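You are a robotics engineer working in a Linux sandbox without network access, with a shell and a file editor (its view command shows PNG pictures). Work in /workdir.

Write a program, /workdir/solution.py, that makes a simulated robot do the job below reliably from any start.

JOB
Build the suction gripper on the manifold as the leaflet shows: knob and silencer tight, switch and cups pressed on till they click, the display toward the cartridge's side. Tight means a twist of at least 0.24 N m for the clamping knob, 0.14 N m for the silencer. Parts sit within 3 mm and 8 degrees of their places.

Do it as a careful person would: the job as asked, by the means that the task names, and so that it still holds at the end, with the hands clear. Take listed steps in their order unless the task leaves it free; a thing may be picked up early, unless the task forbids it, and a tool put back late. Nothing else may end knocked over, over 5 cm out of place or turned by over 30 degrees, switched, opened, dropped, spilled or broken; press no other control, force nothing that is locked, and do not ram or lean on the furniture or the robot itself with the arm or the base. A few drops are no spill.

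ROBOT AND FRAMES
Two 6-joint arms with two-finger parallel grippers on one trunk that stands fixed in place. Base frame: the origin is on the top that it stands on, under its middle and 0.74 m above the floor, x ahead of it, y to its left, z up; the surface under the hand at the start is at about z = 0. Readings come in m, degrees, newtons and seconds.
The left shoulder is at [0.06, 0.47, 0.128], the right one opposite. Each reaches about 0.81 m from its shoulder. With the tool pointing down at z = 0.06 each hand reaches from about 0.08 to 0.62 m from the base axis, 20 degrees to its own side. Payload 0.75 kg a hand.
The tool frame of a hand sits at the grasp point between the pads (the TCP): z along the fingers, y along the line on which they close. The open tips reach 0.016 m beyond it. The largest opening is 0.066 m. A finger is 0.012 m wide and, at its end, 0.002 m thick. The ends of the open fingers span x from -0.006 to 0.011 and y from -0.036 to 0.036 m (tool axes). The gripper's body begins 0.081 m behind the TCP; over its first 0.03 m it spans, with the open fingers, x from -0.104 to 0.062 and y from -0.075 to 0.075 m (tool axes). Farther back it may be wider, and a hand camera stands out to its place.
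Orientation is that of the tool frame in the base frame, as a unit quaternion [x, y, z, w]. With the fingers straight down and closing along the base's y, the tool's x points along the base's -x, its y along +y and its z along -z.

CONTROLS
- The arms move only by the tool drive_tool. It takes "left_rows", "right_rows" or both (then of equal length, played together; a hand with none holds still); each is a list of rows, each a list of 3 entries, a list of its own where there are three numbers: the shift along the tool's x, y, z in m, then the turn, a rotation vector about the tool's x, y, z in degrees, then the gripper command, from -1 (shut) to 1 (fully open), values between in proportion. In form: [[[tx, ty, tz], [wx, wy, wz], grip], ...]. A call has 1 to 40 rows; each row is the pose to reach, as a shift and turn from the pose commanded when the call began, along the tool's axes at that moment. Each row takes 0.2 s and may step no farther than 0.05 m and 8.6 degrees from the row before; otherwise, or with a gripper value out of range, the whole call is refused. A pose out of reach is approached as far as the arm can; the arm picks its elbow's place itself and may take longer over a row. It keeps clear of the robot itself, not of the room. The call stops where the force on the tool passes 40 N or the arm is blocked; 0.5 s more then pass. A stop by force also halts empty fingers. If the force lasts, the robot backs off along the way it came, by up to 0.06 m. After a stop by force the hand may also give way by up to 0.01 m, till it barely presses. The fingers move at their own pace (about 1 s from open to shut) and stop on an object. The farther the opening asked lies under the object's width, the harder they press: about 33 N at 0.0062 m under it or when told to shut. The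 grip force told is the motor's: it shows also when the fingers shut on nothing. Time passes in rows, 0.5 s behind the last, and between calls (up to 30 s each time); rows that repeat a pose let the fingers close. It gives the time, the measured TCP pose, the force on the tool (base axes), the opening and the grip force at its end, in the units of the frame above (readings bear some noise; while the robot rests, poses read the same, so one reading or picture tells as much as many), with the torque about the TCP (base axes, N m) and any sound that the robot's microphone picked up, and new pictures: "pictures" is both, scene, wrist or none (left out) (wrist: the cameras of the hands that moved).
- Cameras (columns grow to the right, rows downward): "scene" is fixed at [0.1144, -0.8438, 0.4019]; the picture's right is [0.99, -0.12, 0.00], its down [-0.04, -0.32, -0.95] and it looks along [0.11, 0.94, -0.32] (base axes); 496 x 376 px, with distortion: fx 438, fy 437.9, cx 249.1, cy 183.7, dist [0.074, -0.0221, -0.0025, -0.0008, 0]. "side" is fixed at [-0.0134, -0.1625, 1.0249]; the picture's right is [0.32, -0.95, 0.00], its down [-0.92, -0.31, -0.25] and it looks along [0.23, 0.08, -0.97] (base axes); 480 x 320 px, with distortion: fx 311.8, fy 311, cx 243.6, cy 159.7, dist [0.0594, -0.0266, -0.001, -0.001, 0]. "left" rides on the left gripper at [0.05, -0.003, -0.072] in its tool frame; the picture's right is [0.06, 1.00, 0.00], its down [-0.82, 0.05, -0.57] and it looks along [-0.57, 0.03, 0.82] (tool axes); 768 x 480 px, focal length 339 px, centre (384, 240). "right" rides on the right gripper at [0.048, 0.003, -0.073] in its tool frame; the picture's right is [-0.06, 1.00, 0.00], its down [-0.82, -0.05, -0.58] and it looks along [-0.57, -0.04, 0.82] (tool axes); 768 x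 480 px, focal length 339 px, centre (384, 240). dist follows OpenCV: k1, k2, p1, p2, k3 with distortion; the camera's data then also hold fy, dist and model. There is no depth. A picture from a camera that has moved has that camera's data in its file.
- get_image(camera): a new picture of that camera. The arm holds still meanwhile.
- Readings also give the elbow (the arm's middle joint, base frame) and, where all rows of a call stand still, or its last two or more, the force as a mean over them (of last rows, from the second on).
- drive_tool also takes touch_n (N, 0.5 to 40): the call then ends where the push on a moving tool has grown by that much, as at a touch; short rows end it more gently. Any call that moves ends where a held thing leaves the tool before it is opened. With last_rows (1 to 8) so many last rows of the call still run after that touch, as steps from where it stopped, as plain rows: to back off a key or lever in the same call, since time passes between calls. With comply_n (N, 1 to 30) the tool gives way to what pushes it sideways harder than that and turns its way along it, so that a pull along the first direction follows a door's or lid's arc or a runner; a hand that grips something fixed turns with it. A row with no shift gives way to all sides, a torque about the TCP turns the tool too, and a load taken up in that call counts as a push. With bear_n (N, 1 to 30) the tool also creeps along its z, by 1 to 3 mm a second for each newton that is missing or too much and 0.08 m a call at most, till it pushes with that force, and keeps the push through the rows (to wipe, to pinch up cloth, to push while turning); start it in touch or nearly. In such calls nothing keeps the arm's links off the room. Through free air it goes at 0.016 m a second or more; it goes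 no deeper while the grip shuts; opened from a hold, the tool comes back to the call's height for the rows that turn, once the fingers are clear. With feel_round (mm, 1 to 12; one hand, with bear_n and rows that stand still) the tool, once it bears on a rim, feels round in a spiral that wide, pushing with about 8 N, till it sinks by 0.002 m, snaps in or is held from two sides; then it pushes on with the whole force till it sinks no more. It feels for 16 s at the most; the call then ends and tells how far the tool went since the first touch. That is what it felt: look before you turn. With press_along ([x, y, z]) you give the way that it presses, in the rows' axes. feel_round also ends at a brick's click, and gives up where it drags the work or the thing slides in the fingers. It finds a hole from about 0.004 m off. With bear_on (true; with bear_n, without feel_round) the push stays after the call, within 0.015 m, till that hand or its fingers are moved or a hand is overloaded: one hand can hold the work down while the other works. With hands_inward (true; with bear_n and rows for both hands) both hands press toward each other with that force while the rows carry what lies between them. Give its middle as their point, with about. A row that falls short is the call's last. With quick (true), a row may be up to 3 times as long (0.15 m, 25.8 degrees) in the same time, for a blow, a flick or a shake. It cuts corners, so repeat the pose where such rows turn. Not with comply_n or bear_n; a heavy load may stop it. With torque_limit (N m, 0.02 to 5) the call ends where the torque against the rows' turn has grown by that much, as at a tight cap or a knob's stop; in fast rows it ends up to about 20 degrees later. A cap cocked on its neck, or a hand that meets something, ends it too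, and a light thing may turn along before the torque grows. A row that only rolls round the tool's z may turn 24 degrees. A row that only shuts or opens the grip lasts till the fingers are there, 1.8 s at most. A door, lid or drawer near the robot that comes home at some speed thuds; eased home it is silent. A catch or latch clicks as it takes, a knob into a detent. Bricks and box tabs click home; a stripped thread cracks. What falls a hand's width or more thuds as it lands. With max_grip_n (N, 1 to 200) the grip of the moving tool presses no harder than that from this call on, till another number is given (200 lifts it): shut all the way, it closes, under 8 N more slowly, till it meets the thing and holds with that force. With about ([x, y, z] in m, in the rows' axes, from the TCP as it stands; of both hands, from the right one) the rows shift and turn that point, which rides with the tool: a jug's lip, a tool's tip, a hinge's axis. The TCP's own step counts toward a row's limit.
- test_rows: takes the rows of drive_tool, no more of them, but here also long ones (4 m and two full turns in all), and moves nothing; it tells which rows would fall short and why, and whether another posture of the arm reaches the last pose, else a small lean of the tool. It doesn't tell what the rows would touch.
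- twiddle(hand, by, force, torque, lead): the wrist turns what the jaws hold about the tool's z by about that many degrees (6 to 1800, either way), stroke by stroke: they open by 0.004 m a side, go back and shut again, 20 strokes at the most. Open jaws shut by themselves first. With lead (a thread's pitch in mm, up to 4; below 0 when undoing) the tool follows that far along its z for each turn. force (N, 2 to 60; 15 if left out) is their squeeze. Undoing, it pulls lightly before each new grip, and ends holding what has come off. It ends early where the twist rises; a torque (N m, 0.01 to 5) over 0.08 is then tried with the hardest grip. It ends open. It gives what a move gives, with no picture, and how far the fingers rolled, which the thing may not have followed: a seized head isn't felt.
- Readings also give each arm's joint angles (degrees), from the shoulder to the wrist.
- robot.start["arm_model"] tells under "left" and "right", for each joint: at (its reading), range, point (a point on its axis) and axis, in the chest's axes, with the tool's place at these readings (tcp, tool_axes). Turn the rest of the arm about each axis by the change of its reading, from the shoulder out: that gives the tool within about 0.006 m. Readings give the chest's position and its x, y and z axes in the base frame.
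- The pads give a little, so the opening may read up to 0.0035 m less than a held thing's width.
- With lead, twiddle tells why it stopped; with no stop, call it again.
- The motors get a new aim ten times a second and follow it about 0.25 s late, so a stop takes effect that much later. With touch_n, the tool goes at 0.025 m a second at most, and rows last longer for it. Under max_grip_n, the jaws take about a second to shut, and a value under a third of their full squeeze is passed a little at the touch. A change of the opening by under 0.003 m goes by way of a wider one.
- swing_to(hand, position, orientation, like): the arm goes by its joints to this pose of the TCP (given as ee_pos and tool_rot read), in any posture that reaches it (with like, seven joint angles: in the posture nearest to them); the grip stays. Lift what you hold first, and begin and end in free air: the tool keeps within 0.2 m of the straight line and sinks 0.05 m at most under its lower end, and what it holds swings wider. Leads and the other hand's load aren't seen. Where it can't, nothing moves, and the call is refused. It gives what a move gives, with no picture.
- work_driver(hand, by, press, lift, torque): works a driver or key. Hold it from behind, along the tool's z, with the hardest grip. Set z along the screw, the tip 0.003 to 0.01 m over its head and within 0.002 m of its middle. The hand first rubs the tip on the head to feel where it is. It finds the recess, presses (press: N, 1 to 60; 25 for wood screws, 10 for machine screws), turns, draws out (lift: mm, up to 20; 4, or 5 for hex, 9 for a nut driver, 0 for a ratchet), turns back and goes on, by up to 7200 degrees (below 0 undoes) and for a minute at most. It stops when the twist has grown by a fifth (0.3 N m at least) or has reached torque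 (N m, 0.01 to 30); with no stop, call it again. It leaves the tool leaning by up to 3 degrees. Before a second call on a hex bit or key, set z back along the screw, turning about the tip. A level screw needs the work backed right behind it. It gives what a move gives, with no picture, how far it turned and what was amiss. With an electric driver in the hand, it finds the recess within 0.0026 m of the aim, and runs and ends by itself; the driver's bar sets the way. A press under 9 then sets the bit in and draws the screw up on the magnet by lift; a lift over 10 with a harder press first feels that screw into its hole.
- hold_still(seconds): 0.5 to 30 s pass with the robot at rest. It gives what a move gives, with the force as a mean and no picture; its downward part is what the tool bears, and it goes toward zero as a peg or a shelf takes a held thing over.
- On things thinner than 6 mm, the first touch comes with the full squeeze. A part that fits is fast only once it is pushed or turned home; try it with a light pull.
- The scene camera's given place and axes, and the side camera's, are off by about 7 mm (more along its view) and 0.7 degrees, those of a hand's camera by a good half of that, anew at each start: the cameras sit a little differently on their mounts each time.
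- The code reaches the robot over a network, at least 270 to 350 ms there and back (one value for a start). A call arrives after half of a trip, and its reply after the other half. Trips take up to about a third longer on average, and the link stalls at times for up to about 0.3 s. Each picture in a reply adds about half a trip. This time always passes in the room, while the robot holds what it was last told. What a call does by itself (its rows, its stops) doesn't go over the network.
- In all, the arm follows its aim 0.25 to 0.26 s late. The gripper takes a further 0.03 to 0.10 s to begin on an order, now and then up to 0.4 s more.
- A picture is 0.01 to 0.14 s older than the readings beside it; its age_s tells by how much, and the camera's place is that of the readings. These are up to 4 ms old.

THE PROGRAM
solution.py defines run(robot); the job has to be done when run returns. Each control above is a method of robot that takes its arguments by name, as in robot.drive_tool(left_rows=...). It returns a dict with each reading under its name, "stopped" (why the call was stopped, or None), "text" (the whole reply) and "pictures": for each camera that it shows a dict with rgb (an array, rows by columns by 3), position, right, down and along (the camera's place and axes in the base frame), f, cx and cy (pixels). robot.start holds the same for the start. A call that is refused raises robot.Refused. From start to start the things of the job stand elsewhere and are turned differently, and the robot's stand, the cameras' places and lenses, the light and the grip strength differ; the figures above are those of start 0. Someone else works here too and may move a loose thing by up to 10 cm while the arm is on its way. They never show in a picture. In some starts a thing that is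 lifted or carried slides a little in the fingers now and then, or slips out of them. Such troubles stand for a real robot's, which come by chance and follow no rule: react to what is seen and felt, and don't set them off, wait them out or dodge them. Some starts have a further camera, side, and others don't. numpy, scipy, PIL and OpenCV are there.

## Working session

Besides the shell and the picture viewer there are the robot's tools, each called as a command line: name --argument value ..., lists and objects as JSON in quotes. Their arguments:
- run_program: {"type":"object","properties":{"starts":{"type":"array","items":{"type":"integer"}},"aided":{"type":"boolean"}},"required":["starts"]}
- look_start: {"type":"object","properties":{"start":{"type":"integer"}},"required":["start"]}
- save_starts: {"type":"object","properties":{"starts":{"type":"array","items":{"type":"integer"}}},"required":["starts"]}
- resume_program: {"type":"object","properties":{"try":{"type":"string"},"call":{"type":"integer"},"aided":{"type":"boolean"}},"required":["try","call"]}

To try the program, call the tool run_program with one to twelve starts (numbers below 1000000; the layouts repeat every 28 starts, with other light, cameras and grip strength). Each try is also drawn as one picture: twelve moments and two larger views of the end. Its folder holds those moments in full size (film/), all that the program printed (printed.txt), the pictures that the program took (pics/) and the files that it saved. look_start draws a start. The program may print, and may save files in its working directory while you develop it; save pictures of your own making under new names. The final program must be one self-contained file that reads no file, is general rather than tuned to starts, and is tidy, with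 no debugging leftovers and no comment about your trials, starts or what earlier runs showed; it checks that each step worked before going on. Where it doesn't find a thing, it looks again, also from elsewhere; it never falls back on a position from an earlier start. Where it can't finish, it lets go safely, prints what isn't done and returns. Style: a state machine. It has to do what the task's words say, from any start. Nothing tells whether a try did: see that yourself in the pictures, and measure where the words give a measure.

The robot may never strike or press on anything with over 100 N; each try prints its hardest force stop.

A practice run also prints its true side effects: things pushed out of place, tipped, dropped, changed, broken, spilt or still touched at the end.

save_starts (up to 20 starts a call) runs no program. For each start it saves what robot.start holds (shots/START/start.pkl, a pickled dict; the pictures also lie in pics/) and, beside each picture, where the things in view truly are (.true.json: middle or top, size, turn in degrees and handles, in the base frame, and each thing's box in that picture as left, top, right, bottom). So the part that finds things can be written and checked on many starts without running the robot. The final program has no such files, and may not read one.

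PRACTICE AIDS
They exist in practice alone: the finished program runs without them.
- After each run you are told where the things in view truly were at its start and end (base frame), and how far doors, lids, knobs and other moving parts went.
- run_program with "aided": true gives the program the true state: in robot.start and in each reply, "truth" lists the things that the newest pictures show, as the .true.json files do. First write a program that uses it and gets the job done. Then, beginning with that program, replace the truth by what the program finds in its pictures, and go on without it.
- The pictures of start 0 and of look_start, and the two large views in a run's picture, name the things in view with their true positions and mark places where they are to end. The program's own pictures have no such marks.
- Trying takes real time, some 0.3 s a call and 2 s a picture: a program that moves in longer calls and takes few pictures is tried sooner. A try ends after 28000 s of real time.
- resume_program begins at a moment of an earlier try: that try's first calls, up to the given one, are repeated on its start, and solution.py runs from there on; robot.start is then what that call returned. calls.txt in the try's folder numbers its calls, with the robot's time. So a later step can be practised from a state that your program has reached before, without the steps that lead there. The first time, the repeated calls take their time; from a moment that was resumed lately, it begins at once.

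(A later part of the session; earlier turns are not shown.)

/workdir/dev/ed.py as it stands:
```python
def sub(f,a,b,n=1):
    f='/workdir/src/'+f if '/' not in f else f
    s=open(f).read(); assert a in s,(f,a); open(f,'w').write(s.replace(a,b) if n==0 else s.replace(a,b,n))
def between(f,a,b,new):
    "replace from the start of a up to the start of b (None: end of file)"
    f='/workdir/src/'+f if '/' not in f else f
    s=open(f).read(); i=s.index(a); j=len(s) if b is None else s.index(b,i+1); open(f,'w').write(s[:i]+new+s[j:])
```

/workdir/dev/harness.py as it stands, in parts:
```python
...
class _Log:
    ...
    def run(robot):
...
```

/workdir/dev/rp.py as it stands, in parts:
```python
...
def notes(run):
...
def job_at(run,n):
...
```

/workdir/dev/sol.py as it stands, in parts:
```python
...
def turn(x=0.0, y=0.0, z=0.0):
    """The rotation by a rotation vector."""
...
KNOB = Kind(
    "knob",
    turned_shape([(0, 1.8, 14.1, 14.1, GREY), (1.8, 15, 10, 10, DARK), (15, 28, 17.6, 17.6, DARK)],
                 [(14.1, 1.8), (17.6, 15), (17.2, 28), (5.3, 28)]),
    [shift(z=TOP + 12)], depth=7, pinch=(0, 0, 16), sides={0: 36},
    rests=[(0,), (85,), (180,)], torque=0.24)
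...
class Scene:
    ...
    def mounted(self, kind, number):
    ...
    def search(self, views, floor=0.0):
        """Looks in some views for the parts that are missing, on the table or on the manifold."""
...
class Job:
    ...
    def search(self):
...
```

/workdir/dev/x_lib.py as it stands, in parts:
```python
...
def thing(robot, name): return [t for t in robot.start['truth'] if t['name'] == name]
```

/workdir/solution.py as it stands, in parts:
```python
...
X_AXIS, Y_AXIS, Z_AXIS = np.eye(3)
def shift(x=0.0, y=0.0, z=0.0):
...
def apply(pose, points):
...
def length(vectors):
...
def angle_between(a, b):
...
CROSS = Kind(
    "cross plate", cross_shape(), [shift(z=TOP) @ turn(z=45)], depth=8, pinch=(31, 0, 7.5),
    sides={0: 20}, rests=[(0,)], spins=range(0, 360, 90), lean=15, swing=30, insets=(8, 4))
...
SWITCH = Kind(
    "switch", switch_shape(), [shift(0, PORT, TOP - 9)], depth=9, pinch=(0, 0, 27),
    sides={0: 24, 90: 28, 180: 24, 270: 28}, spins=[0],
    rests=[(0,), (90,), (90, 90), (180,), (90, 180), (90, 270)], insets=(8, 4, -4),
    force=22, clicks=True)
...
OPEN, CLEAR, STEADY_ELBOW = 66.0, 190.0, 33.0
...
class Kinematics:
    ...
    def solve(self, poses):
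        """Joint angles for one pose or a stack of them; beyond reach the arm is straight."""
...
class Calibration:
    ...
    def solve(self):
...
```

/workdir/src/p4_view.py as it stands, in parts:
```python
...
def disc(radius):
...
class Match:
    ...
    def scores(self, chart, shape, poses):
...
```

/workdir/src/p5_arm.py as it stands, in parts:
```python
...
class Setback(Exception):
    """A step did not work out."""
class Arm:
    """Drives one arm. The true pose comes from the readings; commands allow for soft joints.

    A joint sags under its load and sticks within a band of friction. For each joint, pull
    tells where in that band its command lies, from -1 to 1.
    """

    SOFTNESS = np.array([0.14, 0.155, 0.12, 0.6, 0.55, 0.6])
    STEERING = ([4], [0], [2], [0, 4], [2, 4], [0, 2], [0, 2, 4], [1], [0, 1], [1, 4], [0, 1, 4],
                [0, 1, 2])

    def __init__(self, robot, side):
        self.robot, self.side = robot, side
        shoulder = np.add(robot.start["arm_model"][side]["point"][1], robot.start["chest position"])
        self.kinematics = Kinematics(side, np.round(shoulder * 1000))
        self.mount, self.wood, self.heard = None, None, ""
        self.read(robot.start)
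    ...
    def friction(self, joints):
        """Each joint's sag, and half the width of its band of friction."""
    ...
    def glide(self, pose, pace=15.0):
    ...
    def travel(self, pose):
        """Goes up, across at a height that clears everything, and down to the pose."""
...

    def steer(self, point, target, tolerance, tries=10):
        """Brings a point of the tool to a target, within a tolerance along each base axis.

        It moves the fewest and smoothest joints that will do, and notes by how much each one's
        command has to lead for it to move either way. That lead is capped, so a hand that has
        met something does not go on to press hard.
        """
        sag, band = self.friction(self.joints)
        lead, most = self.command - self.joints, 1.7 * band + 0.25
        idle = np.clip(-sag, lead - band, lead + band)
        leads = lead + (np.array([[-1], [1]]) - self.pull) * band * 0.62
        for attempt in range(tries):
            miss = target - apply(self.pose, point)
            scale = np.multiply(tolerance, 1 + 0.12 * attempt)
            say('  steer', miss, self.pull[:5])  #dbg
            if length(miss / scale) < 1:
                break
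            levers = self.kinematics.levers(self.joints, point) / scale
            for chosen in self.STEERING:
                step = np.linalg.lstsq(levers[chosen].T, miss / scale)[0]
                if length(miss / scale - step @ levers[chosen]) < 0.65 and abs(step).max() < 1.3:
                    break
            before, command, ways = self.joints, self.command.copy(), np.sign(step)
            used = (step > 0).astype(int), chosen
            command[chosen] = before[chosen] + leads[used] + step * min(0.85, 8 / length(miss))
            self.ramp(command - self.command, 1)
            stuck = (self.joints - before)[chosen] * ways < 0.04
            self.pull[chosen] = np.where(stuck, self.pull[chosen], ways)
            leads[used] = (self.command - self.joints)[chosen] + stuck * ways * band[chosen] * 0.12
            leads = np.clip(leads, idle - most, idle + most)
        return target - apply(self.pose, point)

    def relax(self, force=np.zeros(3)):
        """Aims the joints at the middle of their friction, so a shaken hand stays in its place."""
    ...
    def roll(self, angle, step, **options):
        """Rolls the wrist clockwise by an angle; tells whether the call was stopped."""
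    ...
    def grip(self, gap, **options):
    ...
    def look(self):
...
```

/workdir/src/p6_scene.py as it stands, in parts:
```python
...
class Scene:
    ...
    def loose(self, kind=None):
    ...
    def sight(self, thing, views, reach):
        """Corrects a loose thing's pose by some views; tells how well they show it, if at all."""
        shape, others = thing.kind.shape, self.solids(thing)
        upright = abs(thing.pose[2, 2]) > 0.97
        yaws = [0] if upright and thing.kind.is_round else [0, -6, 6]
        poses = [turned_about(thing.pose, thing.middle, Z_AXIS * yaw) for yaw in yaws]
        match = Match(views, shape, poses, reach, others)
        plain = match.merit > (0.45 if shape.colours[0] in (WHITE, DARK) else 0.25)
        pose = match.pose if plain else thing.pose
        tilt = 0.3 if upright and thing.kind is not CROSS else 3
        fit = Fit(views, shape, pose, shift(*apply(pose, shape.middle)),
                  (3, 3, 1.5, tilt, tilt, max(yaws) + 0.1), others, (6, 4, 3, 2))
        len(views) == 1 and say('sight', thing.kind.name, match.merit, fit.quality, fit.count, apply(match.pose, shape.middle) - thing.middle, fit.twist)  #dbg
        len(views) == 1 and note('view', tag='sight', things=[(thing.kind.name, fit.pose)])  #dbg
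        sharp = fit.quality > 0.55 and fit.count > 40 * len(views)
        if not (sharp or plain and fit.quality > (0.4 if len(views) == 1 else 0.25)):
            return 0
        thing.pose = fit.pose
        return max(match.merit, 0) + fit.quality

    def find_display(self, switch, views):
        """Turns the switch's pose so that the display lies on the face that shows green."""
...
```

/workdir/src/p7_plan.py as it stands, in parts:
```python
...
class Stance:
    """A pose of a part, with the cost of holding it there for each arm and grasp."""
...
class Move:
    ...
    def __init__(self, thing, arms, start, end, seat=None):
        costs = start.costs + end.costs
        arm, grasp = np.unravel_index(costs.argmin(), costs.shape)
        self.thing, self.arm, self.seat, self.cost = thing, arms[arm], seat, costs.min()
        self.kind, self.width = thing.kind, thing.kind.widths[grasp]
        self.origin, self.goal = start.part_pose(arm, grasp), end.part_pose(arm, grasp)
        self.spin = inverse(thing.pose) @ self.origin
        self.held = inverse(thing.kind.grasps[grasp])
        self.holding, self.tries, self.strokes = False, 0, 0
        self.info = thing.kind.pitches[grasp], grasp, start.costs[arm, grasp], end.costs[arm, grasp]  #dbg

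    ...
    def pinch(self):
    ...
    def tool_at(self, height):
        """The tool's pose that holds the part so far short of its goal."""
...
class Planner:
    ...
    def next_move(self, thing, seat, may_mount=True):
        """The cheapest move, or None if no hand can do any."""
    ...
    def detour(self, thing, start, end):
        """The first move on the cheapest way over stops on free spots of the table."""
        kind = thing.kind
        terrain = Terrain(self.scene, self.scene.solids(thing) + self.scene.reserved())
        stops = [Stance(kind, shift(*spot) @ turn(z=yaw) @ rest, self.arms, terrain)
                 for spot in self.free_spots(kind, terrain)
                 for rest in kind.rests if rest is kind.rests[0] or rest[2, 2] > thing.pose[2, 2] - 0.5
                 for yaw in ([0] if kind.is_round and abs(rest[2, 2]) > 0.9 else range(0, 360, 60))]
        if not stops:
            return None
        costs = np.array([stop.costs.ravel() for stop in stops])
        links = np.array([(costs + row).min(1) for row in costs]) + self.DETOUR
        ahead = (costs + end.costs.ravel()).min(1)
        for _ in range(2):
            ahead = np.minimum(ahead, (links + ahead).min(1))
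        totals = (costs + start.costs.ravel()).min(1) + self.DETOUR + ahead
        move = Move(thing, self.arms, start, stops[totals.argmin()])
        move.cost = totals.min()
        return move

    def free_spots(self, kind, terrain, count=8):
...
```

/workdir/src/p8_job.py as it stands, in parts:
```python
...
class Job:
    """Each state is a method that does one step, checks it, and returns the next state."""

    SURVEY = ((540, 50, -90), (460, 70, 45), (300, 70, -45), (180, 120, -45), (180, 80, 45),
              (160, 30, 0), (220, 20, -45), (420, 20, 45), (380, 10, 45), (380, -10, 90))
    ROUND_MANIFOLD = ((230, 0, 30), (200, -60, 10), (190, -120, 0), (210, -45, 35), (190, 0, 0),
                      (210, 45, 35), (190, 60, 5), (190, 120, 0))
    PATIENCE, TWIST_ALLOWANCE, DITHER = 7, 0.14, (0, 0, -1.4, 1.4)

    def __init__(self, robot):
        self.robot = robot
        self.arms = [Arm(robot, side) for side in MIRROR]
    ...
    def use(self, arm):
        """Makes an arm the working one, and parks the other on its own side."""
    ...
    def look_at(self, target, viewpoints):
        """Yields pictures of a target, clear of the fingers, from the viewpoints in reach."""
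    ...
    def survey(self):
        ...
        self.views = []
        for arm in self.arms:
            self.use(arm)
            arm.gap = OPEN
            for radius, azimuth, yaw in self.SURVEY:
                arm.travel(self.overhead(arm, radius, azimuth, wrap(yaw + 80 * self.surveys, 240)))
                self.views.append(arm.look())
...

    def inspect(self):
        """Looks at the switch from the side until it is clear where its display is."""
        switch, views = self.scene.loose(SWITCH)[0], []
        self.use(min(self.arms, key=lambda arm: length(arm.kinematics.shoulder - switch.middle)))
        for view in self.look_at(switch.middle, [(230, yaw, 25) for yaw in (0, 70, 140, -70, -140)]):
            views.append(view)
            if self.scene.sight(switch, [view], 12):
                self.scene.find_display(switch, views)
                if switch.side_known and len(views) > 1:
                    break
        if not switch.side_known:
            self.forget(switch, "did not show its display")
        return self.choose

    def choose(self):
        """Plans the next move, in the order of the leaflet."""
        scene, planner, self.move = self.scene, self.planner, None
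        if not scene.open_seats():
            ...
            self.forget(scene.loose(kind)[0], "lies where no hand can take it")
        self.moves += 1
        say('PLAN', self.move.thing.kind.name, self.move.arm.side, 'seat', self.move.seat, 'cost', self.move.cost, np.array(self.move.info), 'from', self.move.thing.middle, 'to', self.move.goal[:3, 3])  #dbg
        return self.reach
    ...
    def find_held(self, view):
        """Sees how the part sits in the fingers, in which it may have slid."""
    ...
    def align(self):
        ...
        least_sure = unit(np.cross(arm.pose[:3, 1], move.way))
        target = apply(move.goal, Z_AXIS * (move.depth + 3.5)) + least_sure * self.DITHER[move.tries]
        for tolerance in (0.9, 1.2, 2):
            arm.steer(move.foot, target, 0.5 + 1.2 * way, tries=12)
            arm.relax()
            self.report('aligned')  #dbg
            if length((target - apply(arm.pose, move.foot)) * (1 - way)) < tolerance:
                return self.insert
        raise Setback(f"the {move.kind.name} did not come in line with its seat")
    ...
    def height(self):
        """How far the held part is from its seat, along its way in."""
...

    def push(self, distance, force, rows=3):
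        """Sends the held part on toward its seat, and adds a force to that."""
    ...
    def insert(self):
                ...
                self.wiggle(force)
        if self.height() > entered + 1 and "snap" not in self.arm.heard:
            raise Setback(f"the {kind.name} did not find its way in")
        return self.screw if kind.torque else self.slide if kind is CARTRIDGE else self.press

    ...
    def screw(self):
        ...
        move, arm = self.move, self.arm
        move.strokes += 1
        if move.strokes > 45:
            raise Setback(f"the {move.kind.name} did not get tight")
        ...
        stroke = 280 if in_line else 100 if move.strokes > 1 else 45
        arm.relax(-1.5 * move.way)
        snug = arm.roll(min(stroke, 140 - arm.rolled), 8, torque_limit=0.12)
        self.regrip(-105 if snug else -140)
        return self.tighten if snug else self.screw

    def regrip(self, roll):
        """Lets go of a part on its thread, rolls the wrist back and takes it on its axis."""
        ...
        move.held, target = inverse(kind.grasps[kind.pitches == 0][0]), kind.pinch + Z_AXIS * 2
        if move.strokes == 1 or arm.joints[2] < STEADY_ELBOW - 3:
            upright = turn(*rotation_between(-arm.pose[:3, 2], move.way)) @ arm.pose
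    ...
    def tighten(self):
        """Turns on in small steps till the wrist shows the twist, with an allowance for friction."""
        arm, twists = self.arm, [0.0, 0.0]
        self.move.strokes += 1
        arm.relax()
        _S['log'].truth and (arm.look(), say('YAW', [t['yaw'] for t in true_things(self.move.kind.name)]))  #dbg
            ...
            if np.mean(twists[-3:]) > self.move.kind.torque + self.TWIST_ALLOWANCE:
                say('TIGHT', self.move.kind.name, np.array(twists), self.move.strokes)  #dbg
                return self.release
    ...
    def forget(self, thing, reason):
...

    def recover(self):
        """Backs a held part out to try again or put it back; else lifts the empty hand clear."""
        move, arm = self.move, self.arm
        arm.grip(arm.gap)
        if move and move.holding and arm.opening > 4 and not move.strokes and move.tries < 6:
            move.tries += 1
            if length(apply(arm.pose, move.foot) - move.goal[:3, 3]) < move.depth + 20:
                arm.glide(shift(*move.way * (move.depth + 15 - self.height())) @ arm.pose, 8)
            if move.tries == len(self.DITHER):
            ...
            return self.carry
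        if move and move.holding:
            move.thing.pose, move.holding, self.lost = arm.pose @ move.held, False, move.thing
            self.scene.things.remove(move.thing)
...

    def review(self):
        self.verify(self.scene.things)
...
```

```bash
cd /workdir && python3 - <<'E'
import glob,re,collections
out=collections.defaultdict(list)
for d in sorted(glob.glob('/workdir/runs/01[579]_*')+glob.glob('/workdir/runs/021_*')):
    g=False;th=''
    for l in open(d+'/dbg.txt'):
        if 'THINGS' in l: th=l
        if 'gripped' in l: g=True
        m=re.search(r'truth (\w+).* tilt (\d+) mine ([\d.]+)',l)
        if m and g:
            g=False
            if int(m[2])>2 or float(m[3])>2.5: out[m[1]].append('%s:%s/%s/%.0f'%(d.split('start')[1],m[2],','.join(x for x in re.findall(m[1][:3]+r'\([^|]*\|(\d+)',th) if x not in '01'),float(m[3])))
for k,v in out.items(): print(k,' '.join(v))
E
for s in 112:150:172 113:680:700 131:140:160 112:600:630; do IFS=: read a b c <<<$s; echo == $a; awk -F'[][ ]' -v b=$b -v c=$c '$2>=b && $2<=c' runs/021_start$a/dbg.txt | grep -v "STATE" | cut -c1-150 | tail -32 | grep -v " steer.*zzz" | awk 'NR<=32' | grep -E "PLAN|sight|SETB|find|aligned|base"; done
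```

```text
cartridge 56:88/86/86 57:9/86/86 58:13/100/100 59:79/82/86 60:11/86/94 61:176/86/86 62:12/85/86 62:11/85/86 63:12/86/86 64:91/87/86 65:11/86/86 66:12/87/87 67:11/86/86 68:101/86/86 69:12/88/86 70:101/86/86 71:13/87/87 73:12/86/86 74:13/97/97 76:10/86/86 77:11/86/87 78:12/86/86 79:12/86/87 100:12/88/86 103:12/87/86 106:12/86/86 80:11/87/86 81:79/85/87 81:63/85/87 82:8/86/86 83:134/86/86 84:87/87/86 84:136/86/86 85:12/86/86 85:38/85/86 86:13/100/99 86:12/86/86 88:11/87/88 88:64/86/87 99:12/86/87 112:88/85/86 113:11/86/87 114:13/100/99 115:79/86/86 117:175/86/86 125:12/88/86 127:11/86/87 128:13/87/86 131:12/86/86 132:11/87/87 132:12/87/86 133:12/87/80 134:11/86/87
switch 56:90/90/90 56:90/90/90 57:90/90/90 61:90/89/90 74:3//3 84:90/90/84 84:90/90/88 85:90/90/90 85:90/88/88 85:90/88/92 112:90/89/91 112:90/89/85 112:90/89/87 112:2/89/4 113:90/90/92 117:90/91/92 127:1//3
plunger 57:1//3 59:0//16 59:0//3 63:0//4 63:1//7 64:1//3 65:0//3 73:0//3 131:94/94,93/94 131:94/94,93/94 131:94/94,93/94
knob 64:0//4 88:79/79/79 88:90/88/90 131:0//3
silencer 75:90/89/90 103:90/89/89 103:90/89/90 84:90/89/89 84:90/89/89 84:90/89/89 85:90/89/90 85:90/89/89 131:90/89/90 131:90/89/90
cup 76:3//2 113:3//2 125:3//2 127:3//3
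cross 85:4/4/4 86:12/12/9
== 112
[158 341s] PLAN cross plate left seat 0 cost 1.85 [ 7.5  11.    0.52  1.33] from [368.74 270.09   6.16] to [330.75   1.76  58.  ]
[162 349s] sight cross plate 0.7 0.89 192 [0. 0. 0.] [ 0.47  0.55 -0.54 -0.3   0.06 -0.15]
[165 354s] sight cross plate -0.45 0.09 208 [-7.1  7.1  0. ] [-0.5   0.18  0.57 -0.41  0.92 -0.38]
[165 354s] SETBACK the cross plate is not where it was
== 113
[683 1317s] sight cup 0.96 0.97 70 [0. 0. 0.] [ 0.17 -0.35 -1.26  0.04  0.02  0.  ]
[686 1322s] sight cup -1.0 0.04 72 [-8. -8.  0.] [-0.   -0.26  0.15  0.    0.   -0.  ]
[686 1322s] SETBACK the cup is not where it was
[697 1347s]   find cup 1.88 [121.42   6.88  11.84]
[697 1347s] PLAN cup left seat 2 cost 0.78 [22.5  81.    0.37  0.41] from [121.42   6.88  11.85] to [328.02  98.91  99.  ]
== 131
[141 315s] sight cup 0.99 0.97 62 [1.71 0.   0.  ] [-0.39  0.33  0.09  0.05  0.01  0.  ]
[141 315s] PLAN silencer left seat None cost 16.19 [ 97.5  111.     0.19   0.03] from [464.81 117.69  12.68] to [143.5   26.58  12.5 ]
[145 325s] sight silencer 0.93 0.84 135 [0. 0. 0.] [ 0.34  0.21 -0.27  0.07 -0.26  0.02]
[148 330s] sight silencer -0.82 0.01 131 [-7.66 -7.66  0.  ] [-0.21  0.49  0.02  0.01 -0.02 -0.62]
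[148 330s] SETBACK the silencer is not where it was
[160 358s]   find silencer 1.8 [507.76 199.08  12.29]
[160 358s] PLAN cartridge left seat 0 cost 5.59 [-67.5   47.     2.32   3.27] from [215.23 273.99  24.39] to [395.33  47.99  39.3 ]
== 112
[602 1179s] base 0.94 97 [ 0.68 -0.22  0.27 -0.06  0.03 -0.08] [0.94 0.94 0.94 0.94 0.94]
[613 1191s] aligned [ 0.68  0.92 13.93 -0.66  0.57  0.63] F [ 2.3 -2.8  0.7] open 11.3
[622 1201s] aligned [ 1.25  0.56 15.84 -0.67  0.31  0.49] F [ 1.  -2.5 -0.2] open 11.3
[628 1207s] aligned [-2.84  0.57 11.86 -0.36  1.06  0.43] F [-1.1  1.9 -1.7] open 11.3
[628 1207s] SETBACK the plunger did not come in line with its seat
```

```bash
cd /workdir && awk -F'[][ ]' '$2>=585 && $2<=630' runs/021_start112/dbg.txt | grep -E "PLAN|steer" | cut -c1-120 | head -40; cd dev; python3 - <<'E'
from rp import *
for n,k,kw in notes('/workdir/runs/021_start112'):
    if k=='drive' and (602<=n<=622): print(n,kw['joints'][:5],(kw['command']-kw['joints'])[:5],kw['pose'][:3,3],kw['known'])
E
```

```text
[586 1151s] PLAN plunger left seat 0 cost 0.05 [ 7.5  75.    0.02  0.03] from [188.1  -92.04  26.26] to [378.99  49.68  
[593 1163s]   steer [ 0.28 -0.94  2.19] [-1.  1.  1.  1. -1.]
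[595 1166s]   steer [-0.06  0.5  -1.01] [-1.   1.   1.   0.3 -1. ]
[601 1178s]   steer [-0.21 -0.28  1.53] [-0.62  1.    1.    1.   -1.  ]
[602 1179s]   steer [ 0.04 -0.25 -1.9 ] [-0.62  1.    1.    1.   -1.  ]
[603 1181s]   steer [ 0.04 -0.25 -1.8 ] [-0.62  1.    1.    1.   -1.  ]
[604 1182s]   steer [-0.42  0.67 -0.4 ] [-0.62  1.    1.    1.   -1.  ]
[605 1183s]   steer [ 2.89 -1.28  1.54] [-0.62  1.    1.    1.    1.  ]
[606 1184s]   steer [ 2.79 -1.49  2.35] [-1.  1.  1.  1. -1.]
[607 1185s]   steer [-1.18  4.02 -2.92] [-1.  1. -1.  1. -1.]
[608 1186s]   steer [-1.87  0.75 -0.83] [-1.  1.  1.  1. -1.]
[609 1187s]   steer [-0.03 -1.22  2.26] [1. 1. 1. 1. 1.]
[610 1188s]   steer [ 3.42 -0.63  2.77] [ 1.    1.   -0.38  1.    1.  ]
[611 1189s]   steer [ 1.68 -0.14  0.96] [-1.  1. -1.  1.  1.]
[612 1190s]   steer [-0.7  -0.67  0.77] [-1.  1. -1.  1. -1.]
[613 1191s]   steer [-1.14 -0.16  0.57] [0. 0. 0. 0. 0.]
[614 1192s]   steer [ 0.08 -1.56  0.47] [1. 0. 0. 0. 1.]
[615 1193s]   steer [ 0.77 -1.26  0.57] [ 1.   0.   0.   0.  -0.1]
[616 1194s]   steer [-0.09  1.42  0.47] [ 1.  0.  0.  0. -1.]
[617 1195s]   steer [0.48 0.76 1.77] [-0.55  0.    0.    0.    0.24]
[618 1196s]   steer [ 1.07 -0.62  2.1 ] [-1.    0.   -0.67  0.    1.  ]
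[619 1197s]   steer [ 1.14 -0.83 -0.3 ] [-1.  0. -1.  0.  1.]
[620 1198s]   steer [ 0.91 -0.79 -0.6 ] [-1.    0.   -1.    0.   -0.49]
[621 1199s]   steer [-0.57 -0.07 -0.95] [-1.  0. -1.  0. -1.]
[622 1201s]   steer [-1.27  0.49 -1.34] [0. 0. 0. 0. 0.]
[623 1202s]   steer [-0.59 -0.04 -0.56] [1. 0. 1. 0. 0.]
[624 1203s]   steer [ 0.86 -0.09  0.34] [1. 0. 1. 0. 1.]
[625 1204s]   steer [ 1.68 -1.41  0.44] [-0.28  0.    1.    0.   -0.82]
[626 1205s]   steer [-0.64  0.72  0.05] [-1.  0.  1.  0. -1.]
[627 1206s]   steer [ 0.22 -0.15  1.95] [-1.  0.  1.  0.  1.]
602 [52.02 30.64 66.81  2.11 75.09] [ 0.13 -0.42 -0.37  0.32  0.06] [380.89  48.97 116.91] True
603 [52.02 30.63 66.85  2.1  75.03] [ 0.13 -0.42 -0.09  0.32 -0.28] [380.88  48.97 116.81] True
604 [52.03 30.78 66.89  2.11 74.7 ] [ 0.11 -0.57  0.23  0.32 -0.35] [381.35  48.05 115.41] True
605 [52.04 30.91 66.96  2.42 75.46] [ 0.1  -0.69  0.16  0.01 -0.23] [378.71  49.62 113.44] True
606 [52.   30.98 66.99  2.5  75.4 ] [ 0.   -0.77  0.12 -0.07 -0.85] [378.8   49.83 112.63] True
607 [52.01 31.03 65.99  2.5  74.98] [-0.13 -0.82 -0.38 -0.08 -0.42] [382.11  45.15 117.93] True
608 [51.76 31.03 66.35  2.49 75.03] [-0.04 -0.82  0.58 -0.06 -0.48] [382.94  48.08 115.84] True
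609 [51.77 31.05 66.9   2.49 75.02] [ 0.36 -0.84  0.03 -0.06  0.13] [381.47  49.81 112.73] True
610 [52.07 31.05 66.93  2.59 75.4 ] [ 0.15 -0.84 -0.59 -0.16 -0.25] [378.2   49.04 112.21] True
611 [51.99 31.08 66.57  2.5  75.48] [-0.18 -0.87 -0.72 -0.07 -0.33] [379.79  48.62 114.02] True
612 [51.74 31.07 66.58  2.51 75.2 ] [-0.04 -0.85 -0.74 -0.09 -0.71] [382.06  49.31 114.22] True
613 [51.73 31.06 66.56  2.51 75.08] [ 0.01 -1.17 -0.41  0.01  0.04] [382.45  48.9  114.42] True
614 [51.75 31.01 66.59  2.52 75.49] [ 0.18 -1.12 -0.44  0.01 -0.09] [381.39  50.03 114.52] True
615 [51.83 31.03 66.56  2.51 75.54] [ 0.19 -1.14 -0.41  0.02 -0.42] [380.7   49.73 114.42] True
616 [51.96 31.04 66.57  2.48 74.96] [ 0.07 -1.15 -0.42  0.04 -0.17] [381.24  47.38 114.54] True
617 [51.94 31.03 66.84  2.51 74.82] [-0.15 -1.14 -0.68  0.01  0.29] [380.74  48.   113.23] True
618 [51.82 31.02 66.9   2.71 75.09] [-0.12 -1.13 -1.04 -0.18  0.46] [380.46  49.23 112.89] True
619 [51.81 30.98 66.51  2.7  75.62] [-0.11 -1.09 -0.9  -0.18 -0.07] [380.39  49.44 115.29] True
620 [51.8  30.99 66.43  2.7  75.63] [-0.11 -1.1  -0.83 -0.17 -0.46] [380.59  49.34 115.59] True
621 [51.83 30.99 66.38  2.41 75.39] [-0.13 -1.1  -0.78  0.12 -0.48] [381.87  48.8  115.94] True
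622 [51.81 30.97 66.37  2.4  75.19] [ 0.02 -1.15 -0.42  0.02  0.12] [382.45  48.38 116.35] True
```

```bash
cd /workdir/dev && python3 - <<'E'
from ed import *
f='p8_job.py'
between(f,"    def inspect(self):","    def choose(self):",'''    def inspect(self):
        """Looks at the switch from the side until its display shows; failing that, moves it."""
        switch, views = self.scene.loose(SWITCH)[0], []
        self.use(min(self.arms, key=lambda arm: length(arm.kinematics.shoulder - switch.middle)))
        for view in self.look_at(switch.middle, self.ROUND_SWITCH):
            if self.scene.sight(switch, [view], 12):
                views.append(view)
                self.scene.find_display(switch, views)
                if switch.side_known and len(views) > 1:
                    return self.choose
        switch.side_known = False
        self.move = views and self.planner.next_move(switch, 0, may_mount=False)
        if not self.move:
            self.forget(switch, "did not show its display")
        return self.reach

''')
sub(f,"    PATIENCE, TWIST","    ROUND_SWITCH = [(230, yaw, 25) for yaw in (0, 70, 140, 105, -70, -105, -140)]\n    PATIENCE, TWIST")
sub(f,"        self.moves += 1\n","")
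sub(f,"        self.use(arm)\n        arm.gap = OPEN\n        arm.travel(shift(z=25)","        self.use(arm)\n        self.moves += 1\n        arm.gap = OPEN\n        arm.travel(shift(z=25)")
# align: a threaded part that has dipped into its thread stays there
sub(f,'''            arm.steer(move.foot, target, 0.5 + 1.2 * way, tries=12)
''','''            arm.steer(move.foot, target, 0.5 + 1.2 * way, tries=12, until=self.on_thread)
''')
sub(f,'''            if length((target - apply(arm.pose, move.foot)) * (1 - way)) < tolerance:
''','''            miss = (target - apply(arm.pose, move.foot)) * (1 - way)
            if length(miss) < tolerance or self.on_thread():
''')
sub(f,"    def push(self,",'''    def on_thread(self):
        """Whether the held part has a thread and has dipped into its mate."""
        return self.move.kind.torque and self.height() < self.move.depth - 0.8

    def push(self,''')
sub(f,'''        if self.height() > entered + 1 and "snap" not in self.arm.heard:
            raise Setback(f"the {kind.name} did not find its way in")
''','''        if self.height() > entered + 1 and "snap" not in self.arm.heard:
            raise Setback(f"the {kind.name} did not find its way in")
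''')
between(f,"        move.strokes += 1\n        if move.strokes > 45","        arm.relax(-1.5",'''        if move.turned > 2100:
            raise Setback(f"the {move.kind.name} did not get tight")
        in_line = angle_between(-arm.pose[:3, 2], move.way) < 4 and abs(move.pinch[0]) < 3
        stroke = min(280 if in_line else 100 if move.turned else 45, 140 - arm.rolled)
''')
sub(f,'''        snug = arm.roll(min(stroke, 140 - arm.rolled), 8, torque_limit=0.12)
        self.regrip(-105 if snug else -140)
''','''        snug = arm.roll(stroke, 8, torque_limit=0.12)
        self.regrip(-105 if snug else -140)
        move.turned += max(stroke, 45)
''')
sub(f,"if move.strokes == 1 or arm.joints[2]","if not move.turned or arm.joints[2]")
sub(f,"        self.move.strokes += 1\n","")
sub(f,"np.array(twists), self.move.strokes)","np.array(twists), self.move.turned)")
sub(f,"Turns on in small steps till the wrist shows the twist, with an allowance for friction.","Turns on in small steps till the wrist shows the twist and an allowance for friction.")
between(f,"    def recover(self):","        if move and move.holding:\n",'''    def recover(self):
        """Tries again with a part that is still held; else lifts the empty hand clear."""
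        move, arm = self.move, self.arm
        arm.grip(arm.gap)
        if move and move.holding and arm.gap == 0 and arm.opening > 4 and move.tries < 6:
            move.tries += 1
            return self.back_out
''')
sub(f,"    def review(self):",'''    def back_out(self):
        """Draws the part off its seat, for a new try or to put it back, unless its thread holds."""
        move, arm = self.move, self.arm
        move.turned = 0
        if length(apply(arm.pose, move.foot) - move.goal[:3, 3]) < move.depth + 20:
            if move.kind.torque and move.seat is not None:
                arm.steer(move.foot, apply(move.goal, Z_AXIS * (move.depth + 6)), 2.5, tries=4)
                self.find_held(arm.look())
                if self.height() < move.depth:
                    self.regrip(-140)
                    return self.screw
            arm.glide(shift(*move.way * (move.depth + 15 - self.height())) @ arm.pose, 8)
        if move.tries >= len(self.DITHER) and move.goal is not move.origin:
            self.scene.failures.append(move.tool_at(0))
            move.goal, move.seat = move.origin, None
        return self.carry

    def review(self):''')
sub(f,"        target = apply(move.goal, Z_AXIS * (move.depth + 3.5)) + least_sure * self.DITHER[move.tries]\n",
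"        target = apply(move.goal, Z_AXIS * (move.depth + 3.5))\n        target += least_sure * self.DITHER[move.tries]\n")
sub('p7_plan.py',"self.holding, self.tries, self.strokes =","self.holding, self.tries, self.turned =")
f='p5_arm.py'
sub(f,"tolerance, tries=10):","tolerance, tries=10, until=lambda: False):")
sub(f,"            if length(miss / scale) < 1:\n","            if length(miss / scale) < 1 or until():\n")
sub(f,'''            stuck = (self.joints - before)[chosen] * ways < 0.04
            self.pull[chosen] = np.where(stuck, self.pull[chosen], ways)
            leads[used] = (self.command - self.joints)[chosen] + stuck * ways * band[chosen] * 0.12
''','''            gain, lead = (self.joints - before)[chosen] * ways, (self.command - self.joints)[chosen]
            stuck = gain < 0.04
            self.pull[chosen] = np.where(stuck, self.pull[chosen], ways)
            leads[used] = lead + stuck * ways * band[chosen] * 0.12
            idle[chosen] = np.where(gain < -0.25, lead, idle[chosen])
''')
f='p6_scene.py'
sub(f,"tilt = 0.3 if upright and thing.kind is not CROSS else 3","tilt = 0.3 if len(views) == 1 or upright and thing.kind is not CROSS else 3")
E
python3 build.py final; awk 'length>100{print FNR": "$0}' ../solution.py; python3 build.py
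cat > t50.py <<'E'
from rp import *
job=job_at('/workdir/runs/021_start134',338); job.arm=job.arms[0]; job.arm.travel=lambda p: print(job.arm.kinematics.solve(p).round(),p[:3,3].round(),end=' '); job.arm.look=lambda:1
for v in Job.ROUND_SWITCH: print(v,list(job.look_at(job.scene.loose(SWITCH)[0].middle,[v])))
E
python3 t50.py
```

```text
1943 lines
623:         total = 0.3 * scores[0] + sum(np.array([cv2.dilate(s, slop) for s in row]) for row in scores)
887:         return self.SOFTNESS * load, np.array([0.15, 0.15, 0.1, 0.17, 0.24, 0.2]) + 0.092 * abs(load)
1309:         self.grown = [cv2.dilate(self.heights, disc(cells)) + cells - 1 for cells, _ in self.MARGINS]
1465:                  for rest in kind.rests if rest is kind.rests[0] or rest[2, 2] > thing.pose[2, 2] - 0.5
2046 lines
(230, 0, 25) []
(230, 70, 25) []
(230, 140, 25) []
[ 44. -18. 128. -12.  92. 152.] [213. 382. 150.] (230, 105, 25) [1]
(230, -70, 25) []
[ -46.  -18.  128.   12.   92. -152.] [210. 563. 150.] (230, -105, 25) [1]
[ -25.  -10.  120.    7.   94. -164.] [258. 534. 150.] (230, -140, 25) [1]
```

```bash
cd /workdir/dev && python3 - <<'E'
from ed import *
sub('p4_view.py',"        total = 0.3 * scores[0] + sum(np.array([cv2.dilate(s, slop) for s in row]) for row in scores)\n","        total = 0.3 * scores[0] + np.sum([[cv2.dilate(s, slop) for s in row] for row in scores], 0)\n")
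sub('p5_arm.py',"np.array([0.15, 0.15, 0.1, 0.17, 0.24, 0.2]) + 0.092","self.STICKING + 0.092")
sub('p5_arm.py',"    STEERING =","    STICKING = np.array([0.15, 0.15, 0.1, 0.17, 0.24, 0.2])\n    STEERING =")
sub('p7_plan.py',"disc(cells)) + cells - 1 for cells, _ in","disc(size)) + size - 1 for size, _ in")
sub('p7_plan.py','''        stops = [Stance(kind, shift(*spot) @ turn(z=yaw) @ rest, self.arms, terrain)
                 for spot in self.free_spots(kind, terrain)
                 for rest in kind.rests if rest is kind.rests[0] or rest[2, 2] > thing.pose[2, 2] - 0.5
''','''        rests = [rest for rest in kind.rests
                 if rest is kind.rests[0] or rest[2, 2] > thing.pose[2, 2] - 0.5]
        stops = [Stance(kind, shift(*spot) @ turn(z=yaw) @ rest, self.arms, terrain)
                 for spot in self.free_spots(kind, terrain) for rest in rests
''')
E
cat > x_knob.py <<'E'
def go(job):
    job.move.turned=0; job.first=getattr(job,FIRST); choose=Job.choose
    Job.choose=lambda self: None if self.scene.mounted(KNOB,0) else choose(self)
    job.run()
E
(cat x_knob.py; echo "FIRST='screw'") > /tmp/x.py; python3 build.py resume 021_start133 252 /tmp/x.py
```

```text
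screw
2059 lines
```

resume_program --try "021_start133" --call 252 --aided true

```text
start 133: the program ran to its end; ended at 632 s after 58 calls; force stops 0; side effects: none; picture: runs/022_start133/film.png
truly, at the start (base frame, m): ejector cartridge middle [0.421, 0.279, 0.01], turned 120.0 degrees; cross plate middle [0.5, 0.343, 0.006], turned 8.0 degrees; spring plunger middle [0.368, 0.189, 0.025], turned 88.0 degrees; spring plunger middle [0.278, -0.262, 0.025], turned 85.0 degrees; spring plunger middle [0.488, 0.126, 0.025], turned -42.0 degrees; spring plunger middle [0.343, 0.12, 0.025], turned -55.0 degrees; clamping knob middle [0.26, 0.202, 0.014], turned 72.0 degrees; silencer middle [0.379, -0.015, 0.033], turned -22.0 degrees; vacuum switch middle [0.204, 0.181, 0.022], turned 49.0 degrees; suction cup middle [0.52, 0.005, 0.013], turned -153.0 degrees; suction cup middle [0.271, 0.076, 0.013], turned 120.0 degrees; suction cup middle [0.144, 0.003, 0.013], turned -110.0 degrees; suction cup middle [0.146, -0.124, 0.013], turned 31.0 degrees; plunger holder middle [0.39, -0.14, 0.008], turned -90.0 degrees; fittings holder middle [0.29, 0.335, 0.012], turned -90.0 degrees; leaflet middle [0.697, 0.01, 0.133], turned -85.0 degrees
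truly, at the end (base frame, m): ejector cartridge middle [0.41, 0.1, 0.039], turned -90.0 degrees; cross plate middle [0.43, 0.1, 0.064], turned -45.0 degrees; spring plunger middle [0.368, 0.189, 0.025], turned 88.0 degrees; spring plunger middle [0.278, -0.262, 0.025], turned 85.0 degrees; spring plunger middle [0.224, -0.001, 0.025], turned -116.0 degrees; spring plunger middle [0.226, -0.069, 0.025], turned -70.0 degrees; clamping knob middle [0.43, 0.1, 0.084], turned -133.0 degrees; silencer middle [0.379, -0.015, 0.033], turned -22.0 degrees; vacuum switch middle [0.204, 0.181, 0.022], turned 49.0 degrees; suction cup middle [0.52, 0.005, 0.013], turned -153.0 degrees; suction cup middle [0.132, 0.165, 0.013], turned 105.0 degrees; suction cup middle [0.144, 0.003, 0.013], turned -110.0 degrees; suction cup middle [0.146, -0.124, 0.013], turned 31.0 degrees; leaflet middle [0.697, 0.01, 0.133], turned -85.0 degrees; plunger holder middle [0.39, -0.14, 0.008], turned -90.0 degrees; fittings holder middle [0.29, 0.335, 0.012], turned -90.0 degrees
Not done: silencer 1 of 1 is not mounted.
Not done: switch 1 of 1 is not mounted.
Not done: plunger 1 of 4 is not mounted.
Not done: plunger 2 of 4 is not mounted.
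Not done: plunger 3 of 4 is not mounted.
Not done: plunger 4 of 4 is not mounted.
Not done: cup 1 of 4 is not mounted.
Not done: cup 2 of 4 is not mounted.
Not done: cup 3 of 4 is not mounted.
Not done: cup 4 of 4 is not mounted.
```

```bash
cd /workdir/dev; grep -v "roll -\|roll 2.5" ../runs/022*/dbg.txt | sed -n '/SETBACK/,$p' | cut -c1-150 | head -60; (cat x_knob.py; echo "FIRST='insert'") > /tmp/x.py; python3 build.py resume 021_start117 276 /tmp/x.py
```

```text
insert
2059 lines
```

resume_program --try "021_start117" --call 276 --aided true

```text
start 117: the program ran to its end; ended at 759 s after 133 calls; force stops 0; side effects: none; picture: runs/023_start117/film.png
truly, at the start (base frame, m): ejector cartridge middle [0.338, 0.304, 0.01], turned 152.0 degrees; cross plate middle [0.435, 0.274, 0.006], turned 100.0 degrees; spring plunger middle [0.094, -0.225, 0.025], turned -163.0 degrees; spring plunger middle [0.362, -0.007, 0.025], turned -27.0 degrees; spring plunger middle [0.472, -0.398, 0.025], turned 78.0 degrees; spring plunger middle [0.327, -0.171, 0.025], turned 93.0 degrees; clamping knob middle [0.254, 0.037, 0.014], turned -8.0 degrees; silencer middle [0.258, -0.022, 0.033], turned 38.0 degrees; vacuum switch middle [0.194, 0.126, 0.012], turned 81.0 degrees; suction cup middle [0.496, -0.295, 0.013], turned -158.0 degrees; suction cup middle [0.148, -0.011, 0.013], turned 171.0 degrees; suction cup middle [0.118, -0.287, 0.013], turned -29.0 degrees; suction cup middle [0.219, -0.263, 0.013], turned 76.0 degrees; fittings holder middle [0.253, 0.246, 0.012], turned -101.0 degrees; plunger holder middle [0.39, -0.24, 0.008], turned -90.0 degrees; leaflet middle [0.696, 0.068, 0.133], turned -87.0 degrees
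truly, at the end (base frame, m): ejector cartridge middle [0.41, 0.0, 0.039], turned 90.0 degrees; cross plate middle [0.43, 0.0, 0.064], turned 46.0 degrees; spring plunger middle [0.094, -0.225, 0.025], turned -163.0 degrees; spring plunger middle [0.218, -0.131, 0.025], turned 33.0 degrees; spring plunger middle [0.472, -0.398, 0.025], turned 78.0 degrees; spring plunger middle [0.327, -0.171, 0.025], turned 93.0 degrees; clamping knob middle [0.43, 0.0, 0.084], turned -5.0 degrees; silencer middle [0.301, -0.102, 0.033], turned 37.0 degrees; vacuum switch middle [0.194, 0.126, 0.012], turned 81.0 degrees; suction cup middle [0.496, -0.295, 0.013], turned -158.0 degrees; suction cup middle [0.148, -0.011, 0.013], turned 171.0 degrees; suction cup middle [0.118, -0.287, 0.013], turned -29.0 degrees; suction cup middle [0.219, -0.263, 0.013], turned 76.0 degrees; leaflet middle [0.696, 0.068, 0.133], turned -87.0 degrees; plunger holder middle [0.39, -0.24, 0.008], turned -90.0 degrees; fittings holder middle [0.252, 0.246, 0.012], turned -100.0 degrees
Setback: the knob did not find its way in.
Not done: silencer 1 of 1 is not mounted.
Not done: switch 1 of 1 is not mounted.
Not done: plunger 1 of 4 is not mounted.
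Not done: plunger 2 of 4 is not mounted.
Not done: plunger 3 of 4 is not mounted.
Not done: plunger 4 of 4 is not mounted.
Not done: cup 1 of 4 is not mounted.
Not done: cup 2 of 4 is not mounted.
Not done: cup 3 of 4 is not mounted.
Not done: cup 4 of 4 is not mounted.
```

```bash
cd /workdir/dev; grep -v "roll -\|roll 2.5" ../runs/023*/dbg.txt | sed -n '/SETBACK/,$p' | cut -c1-150 | head -30; python3 rep.py 023 t
```

```text
[4 526s] SETBACK the knob did not find its way in
[4 526s] STATE recover knob
[5 527s] STATE back_out knob
[5 527s]   steer [0.03 1.76 3.33] [1.   0.96 0.19 1.   1.  ]
[6 528s]   steer [0.01 1.71 3.33] [ 1.    0.96 -1.    1.    1.  ]
[7 529s]   steer [0.04 1.65 3.34] [ 1.    0.96 -1.    1.    1.  ]
[8 530s]   steer [0.04 1.55 3.33] [ 1.    0.96 -1.    1.    1.  ]
[10 533s] held 0.63 112 [-0.02 -0.1   4.69 -0.06 -1.07  0.01] open 33.8
[10 533s]   truth knob [0.  0.5 0.5] yaw 2.0 tilt 0 mine 0.09
[13 538s]   steer [-0.89  0.77  1.1 ] [-1. -1.  1.  1. -1.]
[14 539s]   steer [ 0.37 -1.57  1.49] [-1. -1.  1.  1.  1.]
[15 540s]   steer [-1.32  0.58  0.45] [ 0.54 -1.    1.    1.   -1.  ]
[16 542s]   steer [-0.    0.48 -0.07] [ 1. -1.  1.  1.  1.]
[17 543s]   regrip 33.8 7.1
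[17 543s] STATE screw knob
[19 547s]   roll 45 -94.6 [430.44   2.56  97.45] T 0.09 F [  8.8 -10.9   5.3] 33.5
[22 552s]   steer [-1.07  1.83  0.57] [ 1.    1.   -1.    0.97 -1.  ]
[23 553s]   steer [0.31 0.41 1.42] [ 1.    1.   -1.    0.97  1.  ]
[24 555s]   regrip 32.0 6.97
[24 555s] STATE screw knob
[26 560s]   roll 100 -40.6 [429.77   0.5   92.16] T 0.09 F [ 0.6 -1.8 -2.1] 31.3
[28 563s]   steer [-0.5   0.9   4.43] [0. 0. 0. 0. 0.]
[29 564s]   steer [ 0.57 -0.23  4.61] [ 0.  0. -1.  0.  1.]
[30 565s]   steer [-0.6   0.96 -5.95] [ 0.  0. -1.  0.  1.]
[31 566s]   steer [0.15 0.3  4.12] [ 0.  0.  1.  0. -1.]
[32 567s]   steer [0.15 0.18 3.92] [0. 0. 1. 0. 1.]
[33 569s]   steer [ 1.11 -1.04  3.7 ] [ 0.    0.   -0.61  0.    1.  ]
[34 570s]   steer [-0.25 -0.41 -1.16] [ 0.  0. -1.  0.  1.]
[35 571s]   regrip 34.6 6.75
[35 571s] STATE screw knob
023_start117 layout 5 mounted 1 moves 0 surveys 0 [133 759s] real 299.49 cpu 3.44
    [4 526s] the knob did not find its way in <insert knob> 
    [128 751s] TIGHT knob [0.   0.   0.13 0.09 0.23 0.24 0.31 0.37 0.37 0.42] 1545
```

```bash
cd /workdir/dev; (cat x_knob.py | sed 's/turned=0/turned=1900/'; echo "FIRST='screw'") > /tmp/x.py; python3 build.py resume 021_start133 265 /tmp/x.py
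```

```text
screw
2059 lines
```

resume_program --try "021_start133" --call 265 --aided true

```text
start 133: the program ran to its end; ended at 704 s after 81 calls; force stops 0; side effects: none; picture: runs/024_start133/film.png
truly, at the start (base frame, m): ejector cartridge middle [0.421, 0.279, 0.01], turned 120.0 degrees; cross plate middle [0.5, 0.343, 0.006], turned 8.0 degrees; spring plunger middle [0.368, 0.189, 0.025], turned 88.0 degrees; spring plunger middle [0.278, -0.262, 0.025], turned 85.0 degrees; spring plunger middle [0.488, 0.126, 0.025], turned -42.0 degrees; spring plunger middle [0.343, 0.12, 0.025], turned -55.0 degrees; clamping knob middle [0.26, 0.202, 0.014], turned 72.0 degrees; silencer middle [0.379, -0.015, 0.033], turned -22.0 degrees; vacuum switch middle [0.204, 0.181, 0.022], turned 49.0 degrees; suction cup middle [0.52, 0.005, 0.013], turned -153.0 degrees; suction cup middle [0.271, 0.076, 0.013], turned 120.0 degrees; suction cup middle [0.144, 0.003, 0.013], turned -110.0 degrees; suction cup middle [0.146, -0.124, 0.013], turned 31.0 degrees; plunger holder middle [0.39, -0.14, 0.008], turned -90.0 degrees; fittings holder middle [0.29, 0.335, 0.012], turned -90.0 degrees; leaflet middle [0.697, 0.01, 0.133], turned -85.0 degrees
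truly, at the end (base frame, m): ejector cartridge middle [0.41, 0.1, 0.039], turned -90.0 degrees; cross plate middle [0.43, 0.1, 0.064], turned -45.0 degrees; spring plunger middle [0.368, 0.189, 0.025], turned 88.0 degrees; spring plunger middle [0.278, -0.262, 0.025], turned 85.0 degrees; spring plunger middle [0.224, -0.001, 0.025], turned -116.0 degrees; spring plunger middle [0.226, -0.069, 0.025], turned -70.0 degrees; clamping knob middle [0.43, 0.1, 0.084], turned -81.0 degrees; silencer middle [0.379, -0.015, 0.033], turned -22.0 degrees; vacuum switch middle [0.204, 0.181, 0.022], turned 49.0 degrees; suction cup middle [0.52, 0.005, 0.013], turned -153.0 degrees; suction cup middle [0.132, 0.165, 0.013], turned 105.0 degrees; suction cup middle [0.144, 0.003, 0.013], turned -110.0 degrees; suction cup middle [0.146, -0.124, 0.013], turned 31.0 degrees; leaflet middle [0.697, 0.01, 0.133], turned -85.0 degrees; plunger holder middle [0.39, -0.14, 0.008], turned -90.0 degrees; fittings holder middle [0.29, 0.335, 0.012], turned -90.0 degrees
Setback: the knob did not get tight.
Not done: silencer 1 of 1 is not mounted.
Not done: switch 1 of 1 is not mounted.
Not done: plunger 1 of 4 is not mounted.
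Not done: plunger 2 of 4 is not mounted.
Not done: plunger 3 of 4 is not mounted.
Not done: plunger 4 of 4 is not mounted.
Not done: cup 1 of 4 is not mounted.
Not done: cup 2 of 4 is not mounted.
Not done: cup 3 of 4 is not mounted.
Not done: cup 4 of 4 is not mounted.
```

```bash
cd /workdir/dev; grep -v "roll -\|roll 2.5" ../runs/024*/dbg.txt | sed -n '/SETBACK/,$p' | cut -c1-130 | head -40; python3 rep.py 024 t
```

```text
[7 552s] SETBACK the knob did not get tight
[7 552s] STATE recover knob
[8 553s] STATE back_out knob
[8 553s]   steer [ 0.08 -0.93 11.28] [1. 0. 0. 0. 0.]
[9 554s]   steer [ 0.08 -1.03 10.98] [ 1. -1.  0.  0.  0.]
[10 555s]   steer [-0.11 -0.23  2.11] [ 1. -1.  0.  0.  0.]
[11 556s] held 0.59 115 [-0.14 -0.17  0.77 -0.31  0.27 -0.  ] open 34.3
[11 556s]   truth knob [-0.5 -0.6 -0.3] yaw 71.0 tilt 1 mine 1.3
[12 559s] STATE carry knob
[15 567s] STATE align knob
[16 568s] held 0.55 115 [ 0.07 -0.01 -0.04 -0.06 -0.03  0.  ] open 34.3
[16 568s]   truth knob [-1.1 -0.  -0.1] yaw -68.0 tilt 0 mine 0.37
[16 568s] base 0.79 155 [ 0.44 -0.18  0.44 -0.18  0.02 -0.03] [0.79 0.78 0.79 0.77 0.79]
[17 570s]   steer [-0.84 -0.83 -0.19] [-1.   -0.85  1.   -0.88 -1.  ]
[18 571s] held 0.56 115 [-0.02  0.03  0.02  0.03 -0.02  0.  ] open 34.3
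[18 571s]   truth knob [-0.3  0.3  0.1] yaw -68.0 tilt 1 mine 0.37
[18 571s] base 0.76 169 [ 0.5  -0.24  0.65  0.03  0.33  0.  ] [0.75 0.75 0.75 0.75 0.76]
[18 571s]   steer [-0.8  -1.01 -3.66] [-1.   -0.85  1.   -0.88 -1.  ]
[19 573s]   steer [-0.63 -1.1  -0.65] [ 1.   -0.85  1.   -0.88 -1.  ]
[20 574s]   steer [-0.25 -0.73 -0.86] [ 1.   -0.85  1.   -0.88 -1.  ]
[21 576s]   steer [ 0.94  0.56 -0.95] [ 1.   -0.85  1.   -0.88 -1.  ]
[22 577s]   steer [ 1.28 -0.07 -1.25] [-1.   -0.85  1.   -0.88 -1.  ]
[23 578s]   steer [ 1.01 -0.43 -1.63] [-1.   -0.85  1.   -0.88 -1.  ]
[24 579s]   steer [ 0.8  -0.83 -1.94] [-1.   -0.85  1.   -0.88 -1.  ]
[25 580s]   steer [-2.3   0.92 -1.93] [-1.   -0.85  1.   -0.88 -1.  ]
[26 581s]   steer [ 0.48 -0.16 -0.66] [ 1.   -0.85  1.   -0.88  1.  ]
[27 582s] aligned [-0.67 -0.58 11.16  0.38 -0.84  0.13] F [ 2.6 -2.8  0.2] open 34.3
[27 582s] STATE insert knob
[28 584s] pushed 10.2 2.0 [ 0.03  0.82  5.58  0.35 -0.47  0.11] F [-4.4  3.6  9.5] open 34.0
[28 584s] STATE screw knob
[30 590s]   roll 141.1 139.7 [426.23 100.45 100.6 ] T 0.04 F [ 0.7 -1.3 -1.6] 34.0
[33 597s]   steer [ 0.62 -0.25  1.42] [ 1.    1.   -1.   -0.06  1.  ]
[34 598s]   regrip 33.2 0.22
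[34 598s] STATE screw knob
[36 608s]   roll 279.98 139.5 [426.35 100.44  94.38] T 0.04 F [ 0.6 -0.1 -4.8] 33.2
[38 613s]   steer [ 0.46 -0.68  2.  ] [0. 0. 0. 0. 0.]
[39 614s]   steer [ 0.76 -1.    1.6 ] [ 0.  0. -1.  0.  0.]
[40 615s]   steer [-0.68  0.57  0.22] [ 0.  0. -1.  0.  0.]
[41 616s]   regrip 34.3 0.12
[41 616s] STATE screw knob
024_start133 layout 21 mounted 1 moves 0 surveys 0 [81 703s] real 280.69 cpu 4.25
    [7 552s] the knob did not get tight <screw knob> 
    [76 696s] TIGHT knob [0.   0.   0.2  0.26 0.29 0.34 0.44 0.51] 1541.08
```

```bash
cd /workdir && python3 dev/build.py && cp -r src snap/src025
```

```text
2048 lines
```

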